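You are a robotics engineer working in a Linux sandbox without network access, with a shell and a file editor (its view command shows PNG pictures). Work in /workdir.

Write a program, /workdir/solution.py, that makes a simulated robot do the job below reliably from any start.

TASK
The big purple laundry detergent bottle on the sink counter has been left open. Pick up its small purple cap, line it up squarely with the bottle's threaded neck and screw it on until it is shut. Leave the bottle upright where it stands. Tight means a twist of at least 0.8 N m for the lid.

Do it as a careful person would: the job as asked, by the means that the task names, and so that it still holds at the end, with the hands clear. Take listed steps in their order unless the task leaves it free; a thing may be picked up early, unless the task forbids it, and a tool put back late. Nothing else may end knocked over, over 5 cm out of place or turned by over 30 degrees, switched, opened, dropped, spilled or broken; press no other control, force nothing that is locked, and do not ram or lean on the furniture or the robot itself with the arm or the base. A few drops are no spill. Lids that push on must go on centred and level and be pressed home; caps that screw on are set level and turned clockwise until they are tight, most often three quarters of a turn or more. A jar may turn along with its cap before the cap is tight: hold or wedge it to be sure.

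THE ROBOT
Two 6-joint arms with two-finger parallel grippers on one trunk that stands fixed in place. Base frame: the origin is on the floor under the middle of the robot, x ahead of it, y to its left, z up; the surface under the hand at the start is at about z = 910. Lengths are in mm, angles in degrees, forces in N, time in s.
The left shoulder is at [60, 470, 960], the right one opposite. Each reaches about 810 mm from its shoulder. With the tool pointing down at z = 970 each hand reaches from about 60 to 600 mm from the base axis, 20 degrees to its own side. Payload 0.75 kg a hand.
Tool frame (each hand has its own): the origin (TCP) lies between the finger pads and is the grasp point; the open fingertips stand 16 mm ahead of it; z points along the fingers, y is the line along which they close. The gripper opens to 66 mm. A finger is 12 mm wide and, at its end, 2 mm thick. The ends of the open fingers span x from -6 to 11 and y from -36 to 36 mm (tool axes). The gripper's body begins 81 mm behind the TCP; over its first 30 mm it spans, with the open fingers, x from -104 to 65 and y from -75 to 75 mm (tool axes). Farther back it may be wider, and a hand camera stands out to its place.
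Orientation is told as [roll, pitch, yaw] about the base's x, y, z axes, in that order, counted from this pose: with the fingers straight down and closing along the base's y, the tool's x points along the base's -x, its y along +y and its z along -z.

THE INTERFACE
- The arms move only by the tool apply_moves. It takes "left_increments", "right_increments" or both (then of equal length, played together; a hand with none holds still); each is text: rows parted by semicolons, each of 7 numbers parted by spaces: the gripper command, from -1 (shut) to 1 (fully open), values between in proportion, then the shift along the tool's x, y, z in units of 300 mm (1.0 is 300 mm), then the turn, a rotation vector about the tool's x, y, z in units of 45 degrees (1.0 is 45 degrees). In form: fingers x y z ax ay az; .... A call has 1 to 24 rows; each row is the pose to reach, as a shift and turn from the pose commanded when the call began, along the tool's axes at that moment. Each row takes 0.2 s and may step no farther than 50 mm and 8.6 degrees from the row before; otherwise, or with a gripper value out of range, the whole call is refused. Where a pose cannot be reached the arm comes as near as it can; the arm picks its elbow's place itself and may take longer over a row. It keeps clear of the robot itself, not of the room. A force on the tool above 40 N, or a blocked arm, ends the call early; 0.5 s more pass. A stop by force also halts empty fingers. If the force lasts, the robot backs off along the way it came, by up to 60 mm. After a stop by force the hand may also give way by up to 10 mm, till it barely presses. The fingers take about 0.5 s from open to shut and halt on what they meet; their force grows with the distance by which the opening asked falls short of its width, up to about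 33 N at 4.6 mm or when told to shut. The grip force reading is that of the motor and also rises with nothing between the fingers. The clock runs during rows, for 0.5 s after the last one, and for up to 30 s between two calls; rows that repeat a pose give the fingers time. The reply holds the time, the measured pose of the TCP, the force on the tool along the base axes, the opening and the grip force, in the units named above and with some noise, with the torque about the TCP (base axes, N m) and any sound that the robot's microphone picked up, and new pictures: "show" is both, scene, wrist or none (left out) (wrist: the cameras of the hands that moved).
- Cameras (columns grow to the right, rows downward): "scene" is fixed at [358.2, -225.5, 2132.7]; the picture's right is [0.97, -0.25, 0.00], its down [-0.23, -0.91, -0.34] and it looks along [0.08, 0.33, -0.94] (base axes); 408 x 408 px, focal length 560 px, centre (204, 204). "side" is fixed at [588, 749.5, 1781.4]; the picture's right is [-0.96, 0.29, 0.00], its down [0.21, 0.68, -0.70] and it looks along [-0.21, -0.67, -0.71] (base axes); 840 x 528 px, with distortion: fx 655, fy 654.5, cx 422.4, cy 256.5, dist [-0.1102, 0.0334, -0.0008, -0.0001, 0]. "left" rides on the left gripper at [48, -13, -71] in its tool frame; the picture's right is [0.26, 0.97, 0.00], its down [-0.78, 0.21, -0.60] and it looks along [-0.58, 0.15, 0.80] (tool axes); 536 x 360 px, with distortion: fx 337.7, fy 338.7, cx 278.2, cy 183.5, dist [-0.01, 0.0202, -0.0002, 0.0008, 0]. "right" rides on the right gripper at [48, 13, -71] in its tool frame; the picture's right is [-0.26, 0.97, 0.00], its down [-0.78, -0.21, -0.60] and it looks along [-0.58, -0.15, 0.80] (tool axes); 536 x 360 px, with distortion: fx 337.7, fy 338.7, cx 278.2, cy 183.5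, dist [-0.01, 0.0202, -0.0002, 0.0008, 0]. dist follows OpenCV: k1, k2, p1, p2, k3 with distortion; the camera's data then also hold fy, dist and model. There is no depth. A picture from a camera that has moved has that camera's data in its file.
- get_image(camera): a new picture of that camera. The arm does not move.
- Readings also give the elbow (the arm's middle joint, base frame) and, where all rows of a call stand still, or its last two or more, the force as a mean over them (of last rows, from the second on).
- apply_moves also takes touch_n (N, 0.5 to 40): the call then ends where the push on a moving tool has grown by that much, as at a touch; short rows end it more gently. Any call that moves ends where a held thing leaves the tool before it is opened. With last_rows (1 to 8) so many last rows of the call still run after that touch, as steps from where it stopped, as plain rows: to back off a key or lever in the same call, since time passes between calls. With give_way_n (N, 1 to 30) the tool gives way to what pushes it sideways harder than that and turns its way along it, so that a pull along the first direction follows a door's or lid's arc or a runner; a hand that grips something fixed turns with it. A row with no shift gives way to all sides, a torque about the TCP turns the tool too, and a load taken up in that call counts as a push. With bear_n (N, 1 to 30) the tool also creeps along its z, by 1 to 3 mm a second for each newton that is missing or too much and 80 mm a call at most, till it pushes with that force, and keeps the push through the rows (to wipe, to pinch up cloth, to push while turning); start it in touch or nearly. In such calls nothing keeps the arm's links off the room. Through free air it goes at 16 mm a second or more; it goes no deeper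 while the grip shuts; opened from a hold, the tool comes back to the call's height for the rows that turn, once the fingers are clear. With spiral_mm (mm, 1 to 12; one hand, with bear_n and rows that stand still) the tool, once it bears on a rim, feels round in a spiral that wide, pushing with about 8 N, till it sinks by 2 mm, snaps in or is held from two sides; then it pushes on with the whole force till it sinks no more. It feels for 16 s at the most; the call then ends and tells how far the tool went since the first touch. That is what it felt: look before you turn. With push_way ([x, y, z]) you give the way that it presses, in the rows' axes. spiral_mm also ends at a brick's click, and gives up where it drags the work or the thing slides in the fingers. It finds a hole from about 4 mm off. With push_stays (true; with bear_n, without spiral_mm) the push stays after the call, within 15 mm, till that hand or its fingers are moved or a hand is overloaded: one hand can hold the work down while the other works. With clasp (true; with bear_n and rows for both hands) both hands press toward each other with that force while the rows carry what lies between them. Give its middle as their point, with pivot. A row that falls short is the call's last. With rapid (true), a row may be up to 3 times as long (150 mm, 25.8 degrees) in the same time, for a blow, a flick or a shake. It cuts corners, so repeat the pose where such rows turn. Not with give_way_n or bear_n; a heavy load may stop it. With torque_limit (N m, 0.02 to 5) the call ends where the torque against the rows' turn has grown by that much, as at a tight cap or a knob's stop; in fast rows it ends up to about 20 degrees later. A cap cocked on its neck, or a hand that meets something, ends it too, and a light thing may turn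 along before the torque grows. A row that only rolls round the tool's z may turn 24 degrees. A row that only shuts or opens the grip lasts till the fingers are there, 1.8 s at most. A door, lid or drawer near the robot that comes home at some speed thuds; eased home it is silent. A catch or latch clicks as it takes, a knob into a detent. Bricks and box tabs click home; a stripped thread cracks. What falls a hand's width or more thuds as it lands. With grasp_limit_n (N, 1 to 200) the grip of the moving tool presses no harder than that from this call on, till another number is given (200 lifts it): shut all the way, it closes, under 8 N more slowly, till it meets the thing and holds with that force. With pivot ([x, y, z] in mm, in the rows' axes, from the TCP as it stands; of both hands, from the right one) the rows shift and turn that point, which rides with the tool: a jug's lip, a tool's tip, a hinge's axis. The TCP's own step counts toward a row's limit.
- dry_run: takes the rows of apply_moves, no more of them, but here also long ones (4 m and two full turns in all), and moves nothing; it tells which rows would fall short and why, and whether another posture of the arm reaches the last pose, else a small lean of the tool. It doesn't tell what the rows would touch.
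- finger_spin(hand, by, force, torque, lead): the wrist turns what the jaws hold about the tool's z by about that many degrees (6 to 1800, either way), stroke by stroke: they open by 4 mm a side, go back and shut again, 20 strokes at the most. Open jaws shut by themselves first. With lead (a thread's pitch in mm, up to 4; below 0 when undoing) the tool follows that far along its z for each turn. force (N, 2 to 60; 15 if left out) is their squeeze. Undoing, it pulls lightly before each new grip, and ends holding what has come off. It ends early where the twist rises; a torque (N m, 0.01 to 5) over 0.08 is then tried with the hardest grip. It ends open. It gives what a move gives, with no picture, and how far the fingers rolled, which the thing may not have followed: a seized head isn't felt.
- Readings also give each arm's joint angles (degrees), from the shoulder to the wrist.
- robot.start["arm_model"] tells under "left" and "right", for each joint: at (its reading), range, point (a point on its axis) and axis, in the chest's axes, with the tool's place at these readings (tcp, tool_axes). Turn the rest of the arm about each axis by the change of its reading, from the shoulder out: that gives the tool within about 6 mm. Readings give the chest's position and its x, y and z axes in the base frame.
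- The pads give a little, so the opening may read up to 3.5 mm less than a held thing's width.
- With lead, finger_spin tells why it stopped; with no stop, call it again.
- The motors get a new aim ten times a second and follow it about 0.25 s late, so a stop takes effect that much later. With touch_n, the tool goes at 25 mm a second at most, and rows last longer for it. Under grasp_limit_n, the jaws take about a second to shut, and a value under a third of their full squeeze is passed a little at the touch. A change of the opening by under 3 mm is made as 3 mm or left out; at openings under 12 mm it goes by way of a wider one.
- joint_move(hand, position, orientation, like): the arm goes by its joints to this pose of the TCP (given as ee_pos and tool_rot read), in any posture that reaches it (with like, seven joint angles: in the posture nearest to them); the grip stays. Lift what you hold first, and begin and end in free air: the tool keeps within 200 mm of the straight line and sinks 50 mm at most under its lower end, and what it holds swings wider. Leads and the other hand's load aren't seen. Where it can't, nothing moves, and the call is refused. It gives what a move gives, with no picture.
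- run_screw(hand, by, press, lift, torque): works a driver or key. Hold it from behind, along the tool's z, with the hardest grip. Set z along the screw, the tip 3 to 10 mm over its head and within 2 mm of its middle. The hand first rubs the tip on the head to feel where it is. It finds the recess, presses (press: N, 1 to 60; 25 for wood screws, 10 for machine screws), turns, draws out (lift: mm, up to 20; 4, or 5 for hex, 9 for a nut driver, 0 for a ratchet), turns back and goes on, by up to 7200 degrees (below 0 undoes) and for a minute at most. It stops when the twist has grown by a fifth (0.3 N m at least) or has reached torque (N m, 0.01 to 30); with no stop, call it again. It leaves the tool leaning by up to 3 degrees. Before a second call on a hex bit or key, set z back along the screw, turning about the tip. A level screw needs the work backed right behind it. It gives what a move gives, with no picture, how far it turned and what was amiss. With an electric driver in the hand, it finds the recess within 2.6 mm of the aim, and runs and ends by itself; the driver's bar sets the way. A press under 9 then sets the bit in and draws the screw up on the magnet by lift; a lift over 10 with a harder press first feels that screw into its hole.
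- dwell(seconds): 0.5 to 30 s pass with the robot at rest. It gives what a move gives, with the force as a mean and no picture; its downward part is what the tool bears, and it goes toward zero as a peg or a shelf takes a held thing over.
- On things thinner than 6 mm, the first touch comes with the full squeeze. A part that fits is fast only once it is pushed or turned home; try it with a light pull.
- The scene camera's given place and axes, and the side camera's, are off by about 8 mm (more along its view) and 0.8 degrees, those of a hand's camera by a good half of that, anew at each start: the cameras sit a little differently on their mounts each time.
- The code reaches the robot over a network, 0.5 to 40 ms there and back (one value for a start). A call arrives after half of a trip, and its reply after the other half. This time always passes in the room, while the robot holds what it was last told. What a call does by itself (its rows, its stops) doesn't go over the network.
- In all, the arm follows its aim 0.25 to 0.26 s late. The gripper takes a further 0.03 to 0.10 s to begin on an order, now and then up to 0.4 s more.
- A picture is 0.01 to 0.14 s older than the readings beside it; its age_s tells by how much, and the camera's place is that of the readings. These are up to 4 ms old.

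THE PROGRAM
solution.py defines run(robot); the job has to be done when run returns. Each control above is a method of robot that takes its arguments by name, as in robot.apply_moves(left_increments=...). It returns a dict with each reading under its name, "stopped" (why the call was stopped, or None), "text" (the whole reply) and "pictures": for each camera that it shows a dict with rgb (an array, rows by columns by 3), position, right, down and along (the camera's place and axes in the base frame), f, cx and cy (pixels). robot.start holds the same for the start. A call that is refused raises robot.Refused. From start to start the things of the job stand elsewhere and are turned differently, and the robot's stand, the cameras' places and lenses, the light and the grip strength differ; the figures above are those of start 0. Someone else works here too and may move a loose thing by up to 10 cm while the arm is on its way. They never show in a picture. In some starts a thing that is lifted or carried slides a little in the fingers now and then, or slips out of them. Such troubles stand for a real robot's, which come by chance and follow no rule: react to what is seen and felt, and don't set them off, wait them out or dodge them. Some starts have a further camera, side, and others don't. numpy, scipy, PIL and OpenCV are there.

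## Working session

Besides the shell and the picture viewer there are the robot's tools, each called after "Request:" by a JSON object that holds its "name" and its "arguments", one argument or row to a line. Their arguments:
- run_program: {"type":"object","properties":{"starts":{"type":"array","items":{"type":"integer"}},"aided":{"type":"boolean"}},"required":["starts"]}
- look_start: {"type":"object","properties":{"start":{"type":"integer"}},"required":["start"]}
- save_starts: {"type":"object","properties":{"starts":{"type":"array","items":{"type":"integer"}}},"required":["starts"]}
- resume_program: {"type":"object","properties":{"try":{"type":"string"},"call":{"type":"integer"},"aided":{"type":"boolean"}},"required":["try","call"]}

Start 0 reads:
t: 0.0
left_ee_pos: [300.3, 469.8, 1158.5]
left_tool_rot: [0.1, 0.3, 0.1]
left_force: [0.2, -0.1, -0.5]
left_torque: [-0.02, -0.08, 0.01]
left_finger_gap: 66.0
left_grip_force: 0.0
left_joint angles: [0.1, -19.3, 0.0, 90.8, -0.1, 108.9, 0.1]
left_elbow: [17.0, 470.0, 1262.9]
right_ee_pos: [300.7, -470.5, 1158.6]
right_tool_rot: [-0.1, 0.3, 0.0]
right_force: [-0.5, -0.2, -0.6]
right_torque: [-0.02, 0.01, -0.01]
right_finger_gap: 66.0
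right_grip_force: 0.0
right_joint angles: [-0.1, -19.2, 0.0, 90.7, -0.1, 108.9, -0.2]
right_elbow: [16.9, -469.9, 1262.9]
chest position: [-0.0, 0.1, 960.1]
chest axes: [[1.0, 0.0, 0.0], [0.0, 1.0, 0.0], [0.0, 0.0, 1.0]]
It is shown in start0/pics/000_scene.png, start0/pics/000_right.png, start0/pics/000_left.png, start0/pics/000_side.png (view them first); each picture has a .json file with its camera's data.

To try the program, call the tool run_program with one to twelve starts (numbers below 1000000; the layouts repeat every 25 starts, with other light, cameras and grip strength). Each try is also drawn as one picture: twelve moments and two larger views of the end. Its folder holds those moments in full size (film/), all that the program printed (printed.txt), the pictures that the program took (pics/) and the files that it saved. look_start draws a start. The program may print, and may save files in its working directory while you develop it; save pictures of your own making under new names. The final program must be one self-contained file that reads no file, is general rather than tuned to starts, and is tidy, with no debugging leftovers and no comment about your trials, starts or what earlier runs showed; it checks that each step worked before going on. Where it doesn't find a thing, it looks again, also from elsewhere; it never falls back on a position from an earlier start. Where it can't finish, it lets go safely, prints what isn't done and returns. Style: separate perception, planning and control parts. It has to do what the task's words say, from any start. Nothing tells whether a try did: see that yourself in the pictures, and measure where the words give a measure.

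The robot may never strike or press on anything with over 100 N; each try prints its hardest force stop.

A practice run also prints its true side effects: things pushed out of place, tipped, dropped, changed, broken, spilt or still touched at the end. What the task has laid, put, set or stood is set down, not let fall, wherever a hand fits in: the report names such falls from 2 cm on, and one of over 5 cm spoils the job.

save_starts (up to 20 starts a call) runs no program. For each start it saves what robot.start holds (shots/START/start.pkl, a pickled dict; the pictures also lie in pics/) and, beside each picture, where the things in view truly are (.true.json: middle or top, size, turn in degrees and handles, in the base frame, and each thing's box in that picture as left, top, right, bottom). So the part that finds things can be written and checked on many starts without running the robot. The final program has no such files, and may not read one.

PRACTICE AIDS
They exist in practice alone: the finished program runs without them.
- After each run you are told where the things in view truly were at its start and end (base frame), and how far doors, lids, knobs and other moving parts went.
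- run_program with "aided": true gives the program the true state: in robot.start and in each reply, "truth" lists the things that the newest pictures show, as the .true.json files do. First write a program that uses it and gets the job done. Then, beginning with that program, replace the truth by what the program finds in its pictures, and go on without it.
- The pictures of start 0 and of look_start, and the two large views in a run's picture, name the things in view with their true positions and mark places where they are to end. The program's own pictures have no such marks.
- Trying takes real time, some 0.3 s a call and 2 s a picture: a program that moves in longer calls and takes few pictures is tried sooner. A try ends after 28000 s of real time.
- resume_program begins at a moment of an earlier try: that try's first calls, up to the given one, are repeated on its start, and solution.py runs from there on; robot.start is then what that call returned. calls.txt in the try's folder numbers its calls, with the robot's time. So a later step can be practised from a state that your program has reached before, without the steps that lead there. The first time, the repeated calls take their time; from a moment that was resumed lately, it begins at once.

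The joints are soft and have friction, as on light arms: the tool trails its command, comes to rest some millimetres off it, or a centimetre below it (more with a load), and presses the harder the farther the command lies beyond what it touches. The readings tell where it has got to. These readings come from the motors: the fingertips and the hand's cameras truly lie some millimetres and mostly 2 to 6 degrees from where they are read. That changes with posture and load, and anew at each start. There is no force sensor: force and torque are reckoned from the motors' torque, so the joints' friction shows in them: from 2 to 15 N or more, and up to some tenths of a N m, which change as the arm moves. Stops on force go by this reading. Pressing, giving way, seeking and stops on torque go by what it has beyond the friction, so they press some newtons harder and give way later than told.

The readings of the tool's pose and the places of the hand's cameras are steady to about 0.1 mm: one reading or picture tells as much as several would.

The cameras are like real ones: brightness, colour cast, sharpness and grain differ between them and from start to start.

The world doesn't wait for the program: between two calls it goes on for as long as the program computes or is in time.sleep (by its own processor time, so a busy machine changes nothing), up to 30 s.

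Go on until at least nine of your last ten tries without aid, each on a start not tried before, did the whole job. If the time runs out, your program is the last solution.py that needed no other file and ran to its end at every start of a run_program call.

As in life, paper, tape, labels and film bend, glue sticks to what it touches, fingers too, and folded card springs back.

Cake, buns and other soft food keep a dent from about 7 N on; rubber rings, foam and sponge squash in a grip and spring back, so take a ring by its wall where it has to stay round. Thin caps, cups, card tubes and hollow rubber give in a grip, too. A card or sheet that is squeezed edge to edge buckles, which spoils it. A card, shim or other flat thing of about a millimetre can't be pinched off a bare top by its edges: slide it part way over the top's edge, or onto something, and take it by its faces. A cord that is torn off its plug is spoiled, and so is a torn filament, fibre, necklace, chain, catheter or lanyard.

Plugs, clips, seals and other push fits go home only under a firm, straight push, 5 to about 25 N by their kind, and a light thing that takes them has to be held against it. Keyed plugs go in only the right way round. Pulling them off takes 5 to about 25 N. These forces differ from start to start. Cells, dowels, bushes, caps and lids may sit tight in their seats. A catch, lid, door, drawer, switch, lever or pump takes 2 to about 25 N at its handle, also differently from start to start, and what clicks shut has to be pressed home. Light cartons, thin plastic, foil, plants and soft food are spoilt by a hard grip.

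```bash
cd /workdir; ls -laR . | head -50; cat start0/pics/*.json; nproc; python3 -V; pip list 2>/dev/null
```

```text
.:
total 16
drwxr-xr-x  4 agent agent 4096 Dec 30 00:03 .
drwxr-xr-x 22 root  root  4096 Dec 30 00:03 ..
drwxr-xr-x  2 agent agent 4096 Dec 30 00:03 pics
drwxr-xr-x  3 agent agent 4096 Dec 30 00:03 start0

./pics:
total 8
drwxr-xr-x 2 agent agent 4096 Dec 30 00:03 .
drwxr-xr-x 4 agent agent 4096 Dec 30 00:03 ..

./start0:
total 12
drwxr-xr-x 3 agent agent 4096 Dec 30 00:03 .
drwxr-xr-x 4 agent agent 4096 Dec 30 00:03 ..
drwxr-xr-x 2 agent agent 4096 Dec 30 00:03 pics

./start0/pics:
total 1312
drwxr-xr-x 2 agent agent   4096 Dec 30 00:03 .
drwxr-xr-x 3 agent agent   4096 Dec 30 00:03 ..
-rw-r--r-- 1 agent agent    272 Jan  1  1970 000_left.json
-rw-r--r-- 1 agent agent 236706 Jan  1  1970 000_left.png
-rw-r--r-- 1 agent agent    275 Jan  1  1970 000_right.json
-rw-r--r-- 1 agent agent 265534 Jan  1  1970 000_right.png
-rw-r--r-- 1 agent agent    196 Jan  1  1970 000_scene.json
-rw-r--r-- 1 agent agent 234319 Jan  1  1970 000_scene.png
-rw-r--r-- 1 agent agent    274 Jan  1  1970 000_side.json
-rw-r--r-- 1 agent agent 575613 Jan  1  1970 000_side.png
{"position": [252.5, 456.3, 1229.9], "right": [-0.2579, 0.9661, 0.0034], "down": [0.778, 0.2056, 0.5936], "along": [0.5728, 0.1558, -0.8047], "f": 337.7, "cx": 278.2, "cy": 183.5, "fy": 338.7, "dist": [-0.01, 0.0202, -0.0002, 0.0008, 0], "model": "radial", "age_s": 0.021}{"position": [253.1, -457.0, 1229.1], "right": [0.2555, 0.9668, -0.002], "down": [0.7792, -0.2047, 0.5922], "along": [0.5722, -0.1529, -0.8057], "f": 337.7, "cx": 278.2, "cy": 183.5, "fy": 338.7, "dist": [-0.01, 0.0202, -0.0002, 0.0008, 0], "model": "radial", "age_s": 0.036}{"position": [358.2, -225.5, 2132.7], "right": [0.9686, -0.2485, 0.0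], "down": [-0.2338, -0.9115, -0.3383], "along": [0.0841, 0.3277, -0.941], "f": 560.5, "cx": 204.0, "cy": 204.0, "age_s": 0.041}{"position": [588.0, 749.5, 1781.4], "right": [-0.9559, 0.2937, 0.0], "down": [0.2085, 0.6786, -0.7042], "along": [-0.2069, -0.6732, -0.71], "f": 655.0, "cx": 422.4, "cy": 256.5, "fy": 654.5, "dist": [-0.1102, 0.0334, -0.0008, -0.0001, 0], "model": "radial", "age_s": 0.025}2
Python 3.13.15
```

View /workdir/start0/pics/000_scene.png

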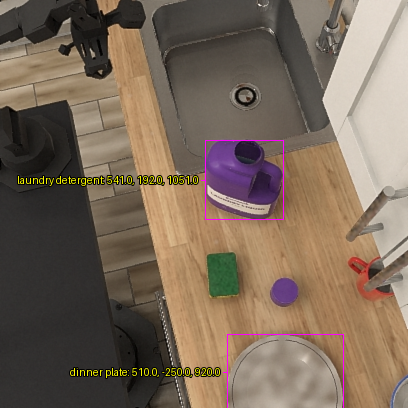

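View /workdir/start0/pics/000_right.png

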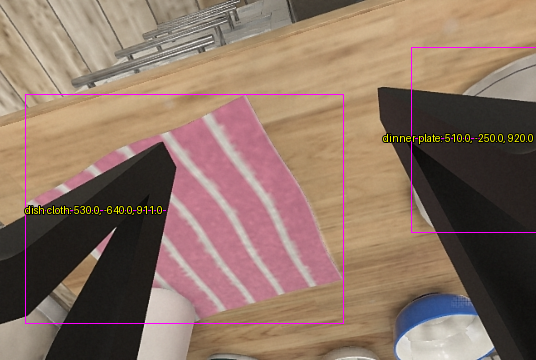

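View /workdir/start0/pics/000_left.png

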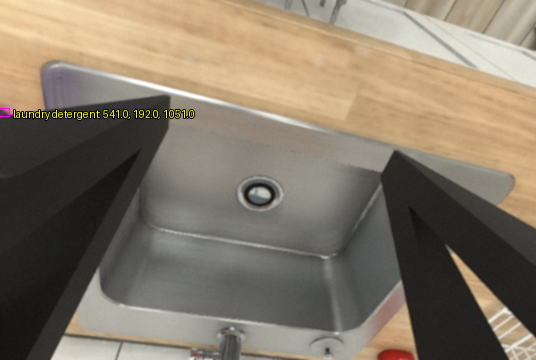

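View /workdir/start0/pics/000_side.png

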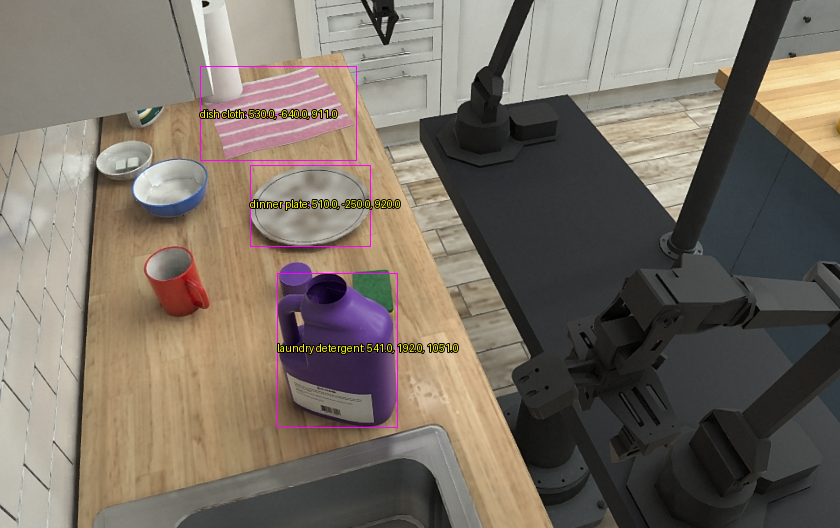

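Request:
{"name": "save_starts", "arguments": {
  "starts": [0,1,2,3,4,5,6,7,8,9,10,11,12,13,14,15,16,17,18,19]
}}

```text
shots/0: start.pkl, pics/000_scene.true.json, pics/000_right.true.json, pics/000_left.true.json, pics/000_side.true.json
shots/1: start.pkl, pics/000_scene.true.json, pics/000_right.true.json, pics/000_left.true.json, pics/000_side.true.json
shots/2: start.pkl, pics/000_scene.true.json, pics/000_right.true.json, pics/000_left.true.json, pics/000_side.true.json
shots/3: start.pkl, pics/000_scene.true.json, pics/000_right.true.json, pics/000_left.true.json, pics/000_side.true.json
shots/4: start.pkl, pics/000_scene.true.json, pics/000_right.true.json, pics/000_left.true.json, pics/000_side.true.json
shots/5: start.pkl, pics/000_scene.true.json, pics/000_right.true.json, pics/000_left.true.json, pics/000_side.true.json
shots/6: start.pkl, pics/000_scene.true.json, pics/000_right.true.json, pics/000_left.true.json, pics/000_side.true.json
shots/7: start.pkl, pics/000_scene.true.json, pics/000_right.true.json, pics/000_left.true.json, pics/000_side.true.json
shots/8: start.pkl, pics/000_scene.true.json, pics/000_right.true.json, pics/000_left.true.json, pics/000_side.true.json
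shots/9: start.pkl, pics/000_scene.true.json, pics/000_right.true.json, pics/000_left.true.json, pics/000_side.true.json
shots/10: start.pkl, pics/000_scene.true.json, pics/000_right.true.json, pics/000_left.true.json, pics/000_side.true.json
shots/11: start.pkl, pics/000_scene.true.json, pics/000_right.true.json, pics/000_left.true.json, pics/000_side.true.json
shots/12: start.pkl, pics/000_scene.true.json, pics/000_right.true.json, pics/000_left.true.json, pics/000_side.true.json
shots/13: start.pkl, pics/000_scene.true.json, pics/000_right.true.json, pics/000_left.true.json, pics/000_side.true.json
shots/14: start.pkl, pics/000_scene.true.json, pics/000_right.true.json, pics/000_left.true.json, pics/000_side.true.json
shots/15: start.pkl, pics/000_scene.true.json, pics/000_right.true.json, pics/000_left.true.json, pics/000_side.true.json
shots/16: start.pkl, pics/000_scene.true.json, pics/000_right.true.json, pics/000_left.true.json, pics/000_side.true.json
shots/17: start.pkl, pics/000_scene.true.json, pics/000_right.true.json, pics/000_left.true.json, pics/000_side.true.json
shots/18: start.pkl, pics/000_scene.true.json, pics/000_right.true.json, pics/000_left.true.json, pics/000_side.true.json
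shots/19: start.pkl, pics/000_scene.true.json, pics/000_right.true.json, pics/000_left.true.json, pics/000_side.true.json
```

```bash
cd /workdir; ls shots/0 shots/0/pics; for c in scene side left right; do cat shots/0/pics/000_$c.true.json; echo; done; python3 -c "
import pickle,pprint
s=pickle.load(open('shots/0/start.pkl','rb'))
for k,v in s.items():
    if k=='pictures':
        for c,p in v.items(): print(c,{a:(b.shape if a=='rgb' else b) for a,b in p.items()})
    else: print(k,':',v)
"
```

```text
shots/0:
pics
start.pkl

shots/0/pics:
000_left.json
000_left.png
000_left.true.json
000_right.json
000_right.png
000_right.true.json
000_scene.json
000_scene.png
000_scene.true.json
000_side.json
000_side.png
000_side.true.json
{"time_s": 0.0, "things": [{"name": "laundry detergent", "centre": [541.0, 192.0, 1051.0], "size": [165.0, 92.0, 283.0], "yaw": -33.0, "tilt": 0, "foot_top_z": [910.0, 1193.0], "handles": [[597.0, 155.0, 1073.0]], "box": [205, 140, 283, 219]}, {"name": "dish cloth", "centre": [530.0, -640.0, 911.0], "corners": [[359.0, -515.0, 911.0], [411.0, -814.0, 911.0], [709.0, -767.0, 911.0], [660.0, -471.0, 911.0]], "top_z": 915.0, "own_corners": [[709.0, -767.0, 911.0], [660.0, -471.0, 911.0], [359.0, -515.0, 911.0], [411.0, -814.0, 911.0]], "lies_open": 1.0}, {"name": "dinner plate", "centre": [510.0, -250.0, 920.0], "size": [240.0, 240.0, 20.0], "yaw": 90.0, "tilt": 0, "foot_top_z": [910.0, 930.0], "box": [227, 334, 343, 408]}]}
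{"time_s": 0.0, "things": [{"name": "laundry detergent", "centre": [541.0, 192.0, 1051.0], "size": [165.0, 92.0, 283.0], "yaw": -33.0, "tilt": 0, "foot_top_z": [910.0, 1193.0], "handles": [[597.0, 155.0, 1073.0]], "box": [277, 273, 397, 427]}, {"name": "dish cloth", "centre": [530.0, -640.0, 911.0], "corners": [[359.0, -515.0, 911.0], [411.0, -814.0, 911.0], [709.0, -767.0, 911.0], [660.0, -471.0, 911.0]], "top_z": 915.0, "own_corners": [[709.0, -767.0, 911.0], [660.0, -471.0, 911.0], [359.0, -515.0, 911.0], [411.0, -814.0, 911.0]], "lies_open": 1.0, "box": [200, 66, 356, 160]}, {"name": "dinner plate", "centre": [510.0, -250.0, 920.0], "size": [240.0, 240.0, 20.0], "yaw": 90.0, "tilt": 0, "foot_top_z": [910.0, 930.0], "box": [250, 165, 370, 246]}]}
{"time_s": 0.0, "things": [{"name": "laundry detergent", "centre": [541.0, 192.0, 1051.0], "size": [165.0, 92.0, 283.0], "yaw": -33.0, "tilt": 0, "foot_top_z": [910.0, 1193.0], "handles": [[597.0, 155.0, 1073.0]], "box": [-2, 108, 9, 116]}, {"name": "dish cloth", "centre": [530.0, -640.0, 911.0], "corners": [[359.0, -515.0, 911.0], [411.0, -814.0, 911.0], [709.0, -767.0, 911.0], [660.0, -471.0, 911.0]], "top_z": 915.0, "own_corners": [[709.0, -767.0, 911.0], [660.0, -471.0, 911.0], [359.0, -515.0, 911.0], [411.0, -814.0, 911.0]], "lies_open": 1.0}, {"name": "dinner plate", "centre": [510.0, -250.0, 920.0], "size": [240.0, 240.0, 20.0], "yaw": 90.0, "tilt": 0, "foot_top_z": [910.0, 930.0]}]}
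{"time_s": 0.0, "things": [{"name": "laundry detergent", "centre": [541.0, 192.0, 1051.0], "size": [165.0, 92.0, 283.0], "yaw": -33.0, "tilt": 0, "foot_top_z": [910.0, 1193.0], "handles": [[597.0, 155.0, 1073.0]]}, {"name": "dish cloth", "centre": [530.0, -640.0, 911.0], "corners": [[359.0, -515.0, 911.0], [411.0, -814.0, 911.0], [709.0, -767.0, 911.0], [660.0, -471.0, 911.0]], "top_z": 915.0, "own_corners": [[709.0, -767.0, 911.0], [660.0, -471.0, 911.0], [359.0, -515.0, 911.0], [411.0, -814.0, 911.0]], "lies_open": 1.0, "box": [25, 94, 343, 323]}, {"name": "dinner plate", "centre": [510.0, -250.0, 920.0], "size": [240.0, 240.0, 20.0], "yaw": 90.0, "tilt": 0, "foot_top_z": [910.0, 930.0], "box": [411, 47, 560, 232]}]}
stopped : None
text : t: 0.0
left_ee_pos: [300.3, 469.8, 1158.5]
left_tool_rot: [0.1, 0.3, 0.1]
left_force: [0.2, -0.1, -0.5]
left_torque: [-0.02, -0.08, 0.01]
left_finger_gap: 66.0
left_grip_force: 0.0
left_joint angles: [0.1, -19.3, 0.0, 90.8, -0.1, 108.9, 0.1]
left_elbow: [17.0, 470.0, 1262.9]
right_ee_pos: [300.7, -470.5, 1158.6]
right_tool_rot: [-0.1, 0.3, 0.0]
right_force: [-0.5, -0.2, -0.6]
right_torque: [-0.02, 0.01, -0.01]
right_finger_gap: 66.0
right_grip_force: 0.0
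right_joint angles: [-0.1, -19.2, 0.0, 90.7, -0.1, 108.9, -0.2]
right_elbow: [16.9, -469.9, 1262.9]
chest position: [-0.0, 0.1, 960.1]
chest axes: [[1.0, 0.0, 0.0], [0.0, 1.0, 0.0], [0.0, 0.0, 1.0]]
t : 0.0
left_ee_pos : [300.3, 469.8, 1158.5]
left_tool_rot : [0.1, 0.3, 0.1]
left_force : [0.2, -0.1, -0.5]
left_torque : [-0.02, -0.08, 0.01]
left_finger_gap : 66.0
left_grip_force : 0.0
left_joint angles : [0.1, -19.3, 0.0, 90.8, -0.1, 108.9, 0.1]
left_elbow : [17.0, 470.0, 1262.9]
right_ee_pos : [300.7, -470.5, 1158.6]
right_tool_rot : [-0.1, 0.3, 0.0]
right_force : [-0.5, -0.2, -0.6]
right_torque : [-0.02, 0.01, -0.01]
right_finger_gap : 66.0
right_grip_force : 0.0
right_joint angles : [-0.1, -19.2, 0.0, 90.7, -0.1, 108.9, -0.2]
right_elbow : [16.9, -469.9, 1262.9]
chest position : [-0.0, 0.1, 960.1]
chest axes : [[1.0, 0.0, 0.0], [0.0, 1.0, 0.0], [0.0, 0.0, 1.0]]
scene {'position': array([ 358.2, -225.5, 2132.7]), 'right': array([ 0.9686, -0.2485,  0.    ]), 'down': array([-0.2338, -0.9115, -0.3383]), 'along': array([ 0.0841,  0.3277, -0.941 ]), 'f': 560.5, 'cx': 204.0, 'cy': 204.0, 'age_s': 0.041, 'rgb': (408, 408, 3)}
right {'position': array([ 253.1, -457. , 1229.1]), 'right': array([ 0.2555,  0.9668, -0.002 ]), 'down': array([ 0.7792, -0.2047,  0.5922]), 'along': array([ 0.5722, -0.1529, -0.8057]), 'f': 337.7, 'cx': 278.2, 'cy': 183.5, 'fy': 338.7, 'dist': array([-0.01  ,  0.0202, -0.0002,  0.0008,  0.    ]), 'model': 'radial', 'age_s': 0.036, 'rgb': (360, 536, 3)}
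left {'position': array([ 252.5,  456.3, 1229.9]), 'right': array([-0.2579,  0.9661,  0.0034]), 'down': array([0.778 , 0.2056, 0.5936]), 'along': array([ 0.5728,  0.1558, -0.8047]), 'f': 337.7, 'cx': 278.2, 'cy': 183.5, 'fy': 338.7, 'dist': array([-0.01  ,  0.0202, -0.0002,  0.0008,  0.    ]), 'model': 'radial', 'age_s': 0.021, 'rgb': (360, 536, 3)}
side {'position': array([ 588. ,  749.5, 1781.4]), 'right': array([-0.9559,  0.2937,  0.    ]), 'down': array([ 0.2085,  0.6786, -0.7042]), 'along': array([-0.2069, -0.6732, -0.71  ]), 'f': 655.0, 'cx': 422.4, 'cy': 256.5, 'fy': 654.5, 'dist': array([-1.102e-01,  3.340e-02, -8.000e-04, -1.000e-04,  0.000e+00]), 'model': 'radial', 'age_s': 0.025, 'rgb': (528, 840, 3)}
arm_model : {'left': {'at': [0.1, -19.32, 0.0, 90.76, -0.11, 108.86, 0.14], 'range': [[-175.0, 175.0], [-104.0, 70.0], [0.0, 0.0], [2.0, 178.0], [-175.0, 175.0], [-105.0, 126.0], [-175.0, 175.0]], 'point': [[60.0, 470.0, -48.1], [60.0, 470.0, 0.0], [60.0, 470.0, 0.0], [16.9, 470.1, 302.8], [206.5, 469.7, 366.5], [301.3, 469.6, 398.3], [300.8, 469.8, 293.6]], 'axis': [[0.0, 0.0, -1.0], [0.0018, 1.0, 0.0], [0.0, 0.0, 0.0], [0.0018, 1.0, 0.0], [-0.948, 0.0017, -0.3183], [0.0012, 1.0, 0.0018], [0.0052, -0.0018, 1.0]], 'slides': [False, False, False, False, False, False, False], 'tcp': [300.4, 469.9, 198.6], 'tool_axes': [[-1.0, -0.0021, 0.0044], [-0.0021, 1.0, 0.0018], [-0.0044, 0.0018, -1.0]]}, 'right': {'at': [-0.08, -19.23, 0.0, 90.68, -0.06, 108.92, -0.18], 'range': [[-175.0, 175.0], [-104.0, 70.0], [0.0, 0.0], [2.0, 178.0], [-175.0, 175.0], [-105.0, 126.0], [-175.0, 175.0]], 'point': [[60.0, -470.0, -48.0], [60.0, -470.0, 0.0], [60.0, -470.0, 0.0], [17.4, -469.9, 302.9], [207.1, -470.2, 366.5], [301.9, -470.3, 398.3], [301.2, -470.4, 293.6]], 'axis': [[0.0, 0.0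, 1.0], [0.0014, 1.0, 0.0], [0.0, 0.0, 0.0], [0.0014, 1.0, 0.0], [0.9481, -0.0013, 0.3181], [0.0017, 1.0, -0.001], [-0.0065, -0.0009, -1.0]], 'slides': [False, False, False, False, False, False, False], 'tcp': [300.6, -470.5, 198.6], 'tool_axes': [[-1.0, -0.0006, 0.0057], [-0.0006, 1.0, -0.0009], [-0.0057, -0.0009, -1.0]]}}
```

Request:
{"name": "save_starts", "arguments": {
  "starts": [20,21,22,23,24,25,26,27,28,29,30,31,32,33,34,35,36,37,38,39]
}}

```text
shots/20: start.pkl, pics/000_scene.true.json, pics/000_right.true.json, pics/000_left.true.json, pics/000_side.true.json
shots/21: start.pkl, pics/000_scene.true.json, pics/000_right.true.json, pics/000_left.true.json, pics/000_side.true.json
shots/22: start.pkl, pics/000_scene.true.json, pics/000_right.true.json, pics/000_left.true.json, pics/000_side.true.json
shots/23: start.pkl, pics/000_scene.true.json, pics/000_right.true.json, pics/000_left.true.json, pics/000_side.true.json
shots/24: start.pkl, pics/000_scene.true.json, pics/000_right.true.json, pics/000_left.true.json, pics/000_side.true.json
shots/25: start.pkl, pics/000_scene.true.json, pics/000_right.true.json, pics/000_left.true.json, pics/000_side.true.json
shots/26: start.pkl, pics/000_scene.true.json, pics/000_right.true.json, pics/000_left.true.json, pics/000_side.true.json
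shots/27: start.pkl, pics/000_scene.true.json, pics/000_right.true.json, pics/000_left.true.json, pics/000_side.true.json
shots/28: start.pkl, pics/000_scene.true.json, pics/000_right.true.json, pics/000_left.true.json, pics/000_side.true.json
shots/29: start.pkl, pics/000_scene.true.json, pics/000_right.true.json, pics/000_left.true.json, pics/000_side.true.json
shots/30: start.pkl, pics/000_scene.true.json, pics/000_right.true.json, pics/000_left.true.json, pics/000_side.true.json
shots/31: start.pkl, pics/000_scene.true.json, pics/000_right.true.json, pics/000_left.true.json, pics/000_side.true.json
shots/32: start.pkl, pics/000_scene.true.json, pics/000_right.true.json, pics/000_left.true.json, pics/000_side.true.json
shots/33: start.pkl, pics/000_scene.true.json, pics/000_right.true.json, pics/000_left.true.json, pics/000_side.true.json
shots/34: start.pkl, pics/000_scene.true.json, pics/000_right.true.json, pics/000_left.true.json, pics/000_side.true.json
shots/35: start.pkl, pics/000_scene.true.json, pics/000_right.true.json, pics/000_left.true.json, pics/000_side.true.json
shots/36: start.pkl, pics/000_scene.true.json, pics/000_right.true.json, pics/000_left.true.json, pics/000_side.true.json
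shots/37: start.pkl, pics/000_scene.true.json, pics/000_right.true.json, pics/000_left.true.json, pics/000_side.true.json
shots/38: start.pkl, pics/000_scene.true.json, pics/000_right.true.json, pics/000_left.true.json, pics/000_side.true.json
shots/39: start.pkl, pics/000_scene.true.json, pics/000_right.true.json, pics/000_left.true.json, pics/000_side.true.json
```

```bash
cd /workdir; mkdir -p dev; cat > dev/mont.py <<'E'
import pickle,json,numpy as np,cv2
ims=[]
for i in range(40):
    s=pickle.load(open(f'shots/{i}/start.pkl','rb'))
    t=json.load(open(f'shots/{i}/pics/000_scene.true.json'))
    b=[x for x in t['things'] if 'deterg' in x['name']]
    p=s['pictures']['scene']
    print(i,list(s['pictures']),b[0]['centre'],b[0]['size'],b[0]['yaw'],b[0]['foot_top_z'],p['position'],p['f'],p['rgb'].shape,[x['name'] for x in t['things']], s['left_ee_pos'])
    im=p['rgb'].copy(); im=cv2.resize(im,(408,408)); cv2.putText(im,str(i),(5,25),0,0.9,(255,255,0),2)
    ims.append(im)
for k in range(2):
    m=np.vstack([np.hstack(ims[k*20+r*5:k*20+r*5+5]) for r in range(4)])
    cv2.imwrite(f'dev/m{k}.png',m[:,:,::-1])
E
python3 dev/mont.py
```

```text
0 ['scene', 'right', 'left', 'side'] [541.0, 192.0, 1051.0] [165.0, 92.0, 283.0] -33.0 [910.0, 1193.0] [ 358.2 -225.5 2132.7] 560.5 (408, 408, 3) ['laundry detergent', 'dish cloth', 'dinner plate'] [300.3, 469.8, 1158.5]
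1 ['scene', 'right', 'left', 'side'] [572.0, 76.0, 1051.0] [165.0, 92.0, 283.0] 172.0 [910.0, 1193.0] [ 277.2  140.8 2138. ] 560.5 (408, 408, 3) ['laundry detergent', 'dinner plate', 'dish cloth', 'tap spout'] [300.3, 469.5, 1157.9]
2 ['scene', 'right', 'left', 'side'] [416.0, 144.0, 1051.0] [165.0, 92.0, 283.0] -33.0 [910.0, 1193.0] [ 207.7   50.  2130.7] 560.5 (408, 408, 3) ['laundry detergent', 'dinner plate', 'dish cloth', 'tap spout'] [300.4, 469.9, 1157.5]
3 ['scene', 'right', 'left', 'side'] [614.0, 172.0, 1051.0] [165.0, 92.0, 283.0] 2.0 [910.0, 1193.0] [ 313.4  271.7 2118.4] 560.5 (408, 408, 3) ['laundry detergent', 'dish cloth', 'dinner plate', 'kitchen roll', 'tap spout'] [300.5, 469.6, 1158.2]
4 ['scene', 'right', 'left', 'side'] [667.0, 181.0, 1051.0] [165.0, 92.0, 283.0] 128.0 [910.0, 1193.0] [ 256.8   39.8 2151.9] 560.5 (408, 408, 3) ['laundry detergent', 'dish cloth', 'dinner plate', 'kitchen roll'] [300.8, 469.9, 1158.1]
5 ['scene', 'right', 'left', 'side'] [502.0, 111.0, 1052.0] [165.0, 92.0, 283.0] 37.0 [909.0, 1195.0] [ 270.6   11.4 2142. ] 560.5 (408, 408, 3) ['laundry detergent', 'dinner plate', 'dish cloth', 'tap spout', 'lid'] [300.5, 470.4, 1158.0]
6 ['scene', 'right', 'left', 'side'] [637.0, 147.0, 1051.0] [165.0, 92.0, 283.0] 117.0 [910.0, 1193.0] [ 508.7  219.6 2152.6] 560.5 (408, 408, 3) ['laundry detergent', 'dinner plate', 'dish cloth', 'tap spout'] [300.3, 469.9, 1158.1]
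7 ['scene', 'right', 'left', 'side'] [624.0, 170.0, 1051.0] [165.0, 92.0, 283.0] 139.0 [910.0, 1193.0] [ 248.9   70.4 2143.8] 560.5 (408, 408, 3) ['laundry detergent', 'dish cloth', 'dinner plate', 'kitchen roll'] [300.6, 469.9, 1158.3]
8 ['scene', 'right', 'left', 'side'] [530.0, 129.0, 1051.0] [165.0, 92.0, 283.0] 172.0 [910.0, 1193.0] [ 557.3  349.5 2084.7] 560.5 (408, 408, 3) ['laundry detergent', 'dinner plate', 'dish cloth', 'tap spout'] [300.4, 470.3, 1158.1]
9 ['scene', 'right', 'left', 'side'] [586.0, 117.0, 1051.0] [165.0, 92.0, 283.0] -5.0 [910.0, 1193.0] [ 213.3 -280.3 2087.5] 560.5 (408, 408, 3) ['laundry detergent', 'dish cloth', 'dinner plate', 'kitchen roll', 'tap spout'] [300.6, 470.3, 1158.4]
10 ['scene', 'right', 'left', 'side'] [620.0, 150.0, 1051.0] [165.0, 92.0, 283.0] -118.0 [910.0, 1193.0] [ 501.9  135.4 2165. ] 560.5 (408, 408, 3) ['laundry detergent', 'dish cloth', 'dinner plate', 'kitchen roll', 'tap spout'] [300.5, 470.0, 1157.9]
11 ['scene', 'right', 'left', 'side'] [469.0, 0.0, 1051.0] [165.0, 92.0, 283.0] -56.0 [910.0, 1193.0] [ 282.1    8.1 2141.8] 560.5 (408, 408, 3) ['laundry detergent', 'dinner plate', 'lid', 'sponge', 'dishwasher program dial'] [300.3, 470.5, 1158.0]
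12 ['scene', 'right', 'left', 'side'] [528.0, 143.0, 1051.0] [165.0, 92.0, 283.0] 109.0 [910.0, 1193.0] [ 159.1 -246.7 2084.6] 560.5 (408, 408, 3) ['laundry detergent', 'dish cloth', 'dinner plate', 'kitchen roll'] [300.7, 470.5, 1158.1]
13 ['scene', 'right', 'left', 'side'] [568.0, 209.0, 1051.0] [165.0, 92.0, 283.0] -37.0 [910.0, 1193.0] [ 308.7  188.9 2139.1] 560.5 (408, 408, 3) ['laundry detergent', 'dish cloth', 'dinner plate', 'kitchen roll', 'tap spout'] [299.9, 469.8, 1157.9]
14 ['scene', 'right', 'left', 'side'] [601.0, 119.0, 1051.0] [165.0, 92.0, 283.0] 56.0 [910.0, 1193.0] [ 325.1  -50.9 2157.9] 560.5 (408, 408, 3) ['laundry detergent', 'dish cloth', 'dinner plate', 'kitchen roll', 'tap spout'] [300.5, 470.0, 1158.3]
15 ['scene', 'right', 'left', 'side'] [546.0, 68.0, 1051.0] [165.0, 92.0, 283.0] -158.0 [910.0, 1193.0] [ 248.1 -167.9 2125.2] 560.5 (408, 408, 3) ['laundry detergent', 'dinner plate', 'dish cloth', 'tap spout', 'lid'] [300.7, 470.1, 1157.9]
16 ['scene', 'right', 'left', 'side'] [564.0, 210.0, 1051.0] [165.0, 92.0, 283.0] -156.0 [910.0, 1193.0] [ 255.1 -162.4 2129.9] 560.5 (408, 408, 3) ['laundry detergent', 'dish cloth', 'dinner plate', 'kitchen roll', 'tap spout'] [300.2, 470.2, 1157.6]
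17 ['scene', 'right', 'left', 'side'] [637.0, 208.0, 1051.0] [165.0, 92.0, 283.0] 2.0 [910.0, 1193.0] [ 396.2  163.  2156.9] 560.5 (408, 408, 3) ['laundry detergent', 'dish cloth', 'dinner plate', 'kitchen roll', 'tap spout'] [300.5, 470.2, 1158.0]
18 ['scene', 'right', 'left', 'side'] [535.0, 273.0, 1051.0] [165.0, 92.0, 283.0] -169.0 [910.0, 1193.0] [ 340.6  153.3 2144.4] 560.5 (408, 408, 3) ['laundry detergent', 'dish cloth', 'dinner plate', 'kitchen roll'] [300.4, 469.9, 1158.3]
19 ['scene', 'right', 'left', 'side'] [587.0, 225.0, 1052.0] [165.0, 92.0, 283.0] -13.0 [910.0, 1194.0] [ 163.1  -88.1 2113.5] 560.5 (408, 408, 3) ['laundry detergent', 'dish cloth', 'dinner plate', 'kitchen roll', 'tap spout'] [300.7, 469.9, 1158.2]
20 ['scene', 'right', 'left', 'side'] [430.0, 152.0, 1052.0] [165.0, 92.0, 283.0] 111.0 [909.0, 1195.0] [ 204.7  153.6 2118.1] 560.5 (408, 408, 3) ['laundry detergent', 'dinner plate', 'dish cloth', 'tap spout'] [300.6, 469.5, 1158.6]
21 ['scene', 'right', 'left', 'side'] [589.0, 217.0, 1051.0] [165.0, 92.0, 283.0] 25.0 [910.0, 1193.0] [ 373.4   92.1 2165.2] 560.5 (408, 408, 3) ['laundry detergent', 'dish cloth', 'dinner plate', 'kitchen roll'] [300.3, 470.3, 1157.7]
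22 ['scene', 'right', 'left', 'side'] [532.0, 204.0, 1051.0] [165.0, 92.0, 283.0] 26.0 [910.0, 1193.0] [ 187.6  152.7 2111.4] 560.5 (408, 408, 3) ['laundry detergent', 'dish cloth', 'dinner plate', 'kitchen roll', 'tap spout'] [300.9, 470.3, 1158.4]
23 ['scene', 'right', 'left', 'side'] [587.0, 133.0, 1051.0] [165.0, 92.0, 283.0] -59.0 [910.0, 1193.0] [ 445.2  138.3 2157.2] 560.5 (408, 408, 3) ['laundry detergent', 'dinner plate', 'dish cloth', 'tap spout'] [300.6, 470.3, 1157.7]
24 ['scene', 'right', 'left', 'side'] [660.0, 189.0, 1051.0] [165.0, 92.0, 283.0] 149.0 [910.0, 1193.0] [ 542.7  213.  2162.6] 560.5 (408, 408, 3) ['laundry detergent', 'dish cloth', 'dinner plate', 'kitchen roll'] [300.5, 469.7, 1157.8]
25 ['scene', 'right', 'left', 'side'] [541.0, 192.0, 1051.0] [165.0, 92.0, 283.0] -33.0 [910.0, 1193.0] [ 396.6  159.8 2150.2] 560.5 (408, 408, 3) ['laundry detergent', 'dish cloth', 'dinner plate'] [300.4, 470.0, 1158.7]
26 ['scene', 'right', 'left', 'side'] [572.0, 76.0, 1051.0] [165.0, 92.0, 283.0] 172.0 [910.0, 1193.0] [ 179.8  193.2 2102.5] 560.5 (408, 408, 3) ['laundry detergent', 'dinner plate', 'dish cloth'] [300.3, 469.7, 1158.0]
27 ['scene', 'right', 'left', 'side'] [416.0, 144.0, 1051.0] [165.0, 92.0, 283.0] -33.0 [910.0, 1193.0] [  70.5  -34.2 2099.9] 341.2 (408, 408, 3) ['laundry detergent', 'dinner plate', 'dish cloth', 'tap spout'] [300.4, 469.7, 1157.8]
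28 ['scene', 'right', 'left', 'side'] [614.0, 172.0, 1051.0] [165.0, 92.0, 283.0] 2.0 [910.0, 1193.0] [ 269.4 -253.4 2112. ] 560.5 (408, 408, 3) ['laundry detergent', 'dish cloth', 'dinner plate', 'kitchen roll'] [300.6, 469.7, 1158.1]
29 ['scene', 'right', 'left', 'side'] [667.0, 181.0, 1051.0] [165.0, 92.0, 283.0] 128.0 [910.0, 1193.0] [ 337.1  101.7 2167. ] 560.5 (408, 408, 3) ['laundry detergent', 'dish cloth', 'dishwasher start button', 'dinner plate', 'kitchen roll'] [300.6, 470.2, 1158.1]
30 ['scene', 'right', 'left', 'side'] [502.0, 111.0, 1052.0] [165.0, 92.0, 283.0] 37.0 [909.0, 1195.0] [ 493.5  242.5 2119.2] 560.5 (408, 408, 3) ['laundry detergent', 'dinner plate', 'dish cloth', 'tap spout', 'lid'] [300.8, 470.1, 1158.2]
31 ['scene', 'right', 'left', 'side'] [637.0, 147.0, 1051.0] [165.0, 92.0, 283.0] 117.0 [910.0, 1193.0] [ 503.   202.6 2156.5] 560.5 (408, 408, 3) ['laundry detergent', 'dinner plate', 'dish cloth', 'tap spout'] [300.3, 469.8, 1158.1]
32 ['scene', 'right', 'left', 'side'] [624.0, 170.0, 1051.0] [165.0, 92.0, 283.0] 139.0 [910.0, 1193.0] [ 195.6   71.3 2127. ] 560.5 (408, 408, 3) ['laundry detergent', 'dish cloth', 'dishwasher start button', 'dinner plate', 'kitchen roll'] [300.4, 470.0, 1158.2]
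33 ['scene', 'right', 'left', 'side'] [530.0, 129.0, 1051.0] [165.0, 92.0, 283.0] 172.0 [910.0, 1193.0] [ 407.4  -86.9 2156.5] 560.5 (408, 408, 3) ['laundry detergent', 'dinner plate', 'dish cloth', 'tap spout'] [300.4, 470.3, 1157.9]
34 ['scene', 'right', 'left', 'side'] [586.0, 117.0, 1051.0] [165.0, 92.0, 283.0] -5.0 [910.0, 1193.0] [ 394.3  -27.3 2164.3] 560.5 (408, 408, 3) ['laundry detergent', 'dish cloth', 'dinner plate', 'kitchen roll', 'tap spout'] [300.4, 470.3, 1158.2]
35 ['scene', 'right', 'left', 'side'] [620.0, 150.0, 1051.0] [165.0, 92.0, 283.0] -118.0 [910.0, 1193.0] [ 488.   323.1 2118.7] 560.5 (408, 408, 3) ['laundry detergent', 'dish cloth', 'dinner plate', 'dishwasher start button', 'kitchen roll', 'tap spout'] [300.1, 469.9, 1157.9]
36 ['scene', 'right', 'left', 'side'] [469.0, 0.0, 1051.0] [165.0, 92.0, 283.0] -56.0 [910.0, 1193.0] [  52.9  -47.3 2084.2] 336.7 (408, 408, 3) ['laundry detergent', 'dinner plate', 'lid', 'sponge', 'dishwasher program dial'] [300.4, 470.6, 1158.0]
37 ['scene', 'right', 'left', 'side'] [528.0, 143.0, 1051.0] [165.0, 92.0, 283.0] 109.0 [910.0, 1193.0] [ 145.5 -127.3 2105.3] 560.5 (408, 408, 3) ['laundry detergent', 'dish cloth', 'dinner plate', 'kitchen roll'] [300.3, 470.2, 1158.4]
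38 ['scene', 'right', 'left', 'side'] [568.0, 209.0, 1051.0] [165.0, 92.0, 283.0] -37.0 [910.0, 1193.0] [ 119.    71.1 2101.6] 560.5 (408, 408, 3) ['laundry detergent', 'dish cloth', 'dinner plate', 'kitchen roll', 'tap spout'] [300.1, 469.8, 1158.0]
39 ['scene', 'right', 'left', 'side'] [601.0, 119.0, 1051.0] [165.0, 92.0, 283.0] 56.0 [910.0, 1193.0] [ 216.  -275.8 2091.9] 560.5 (408, 408, 3) ['laundry detergent', 'dish cloth', 'dinner plate', 'kitchen roll', 'tap spout'] [300.4, 470.0, 1158.2]
```

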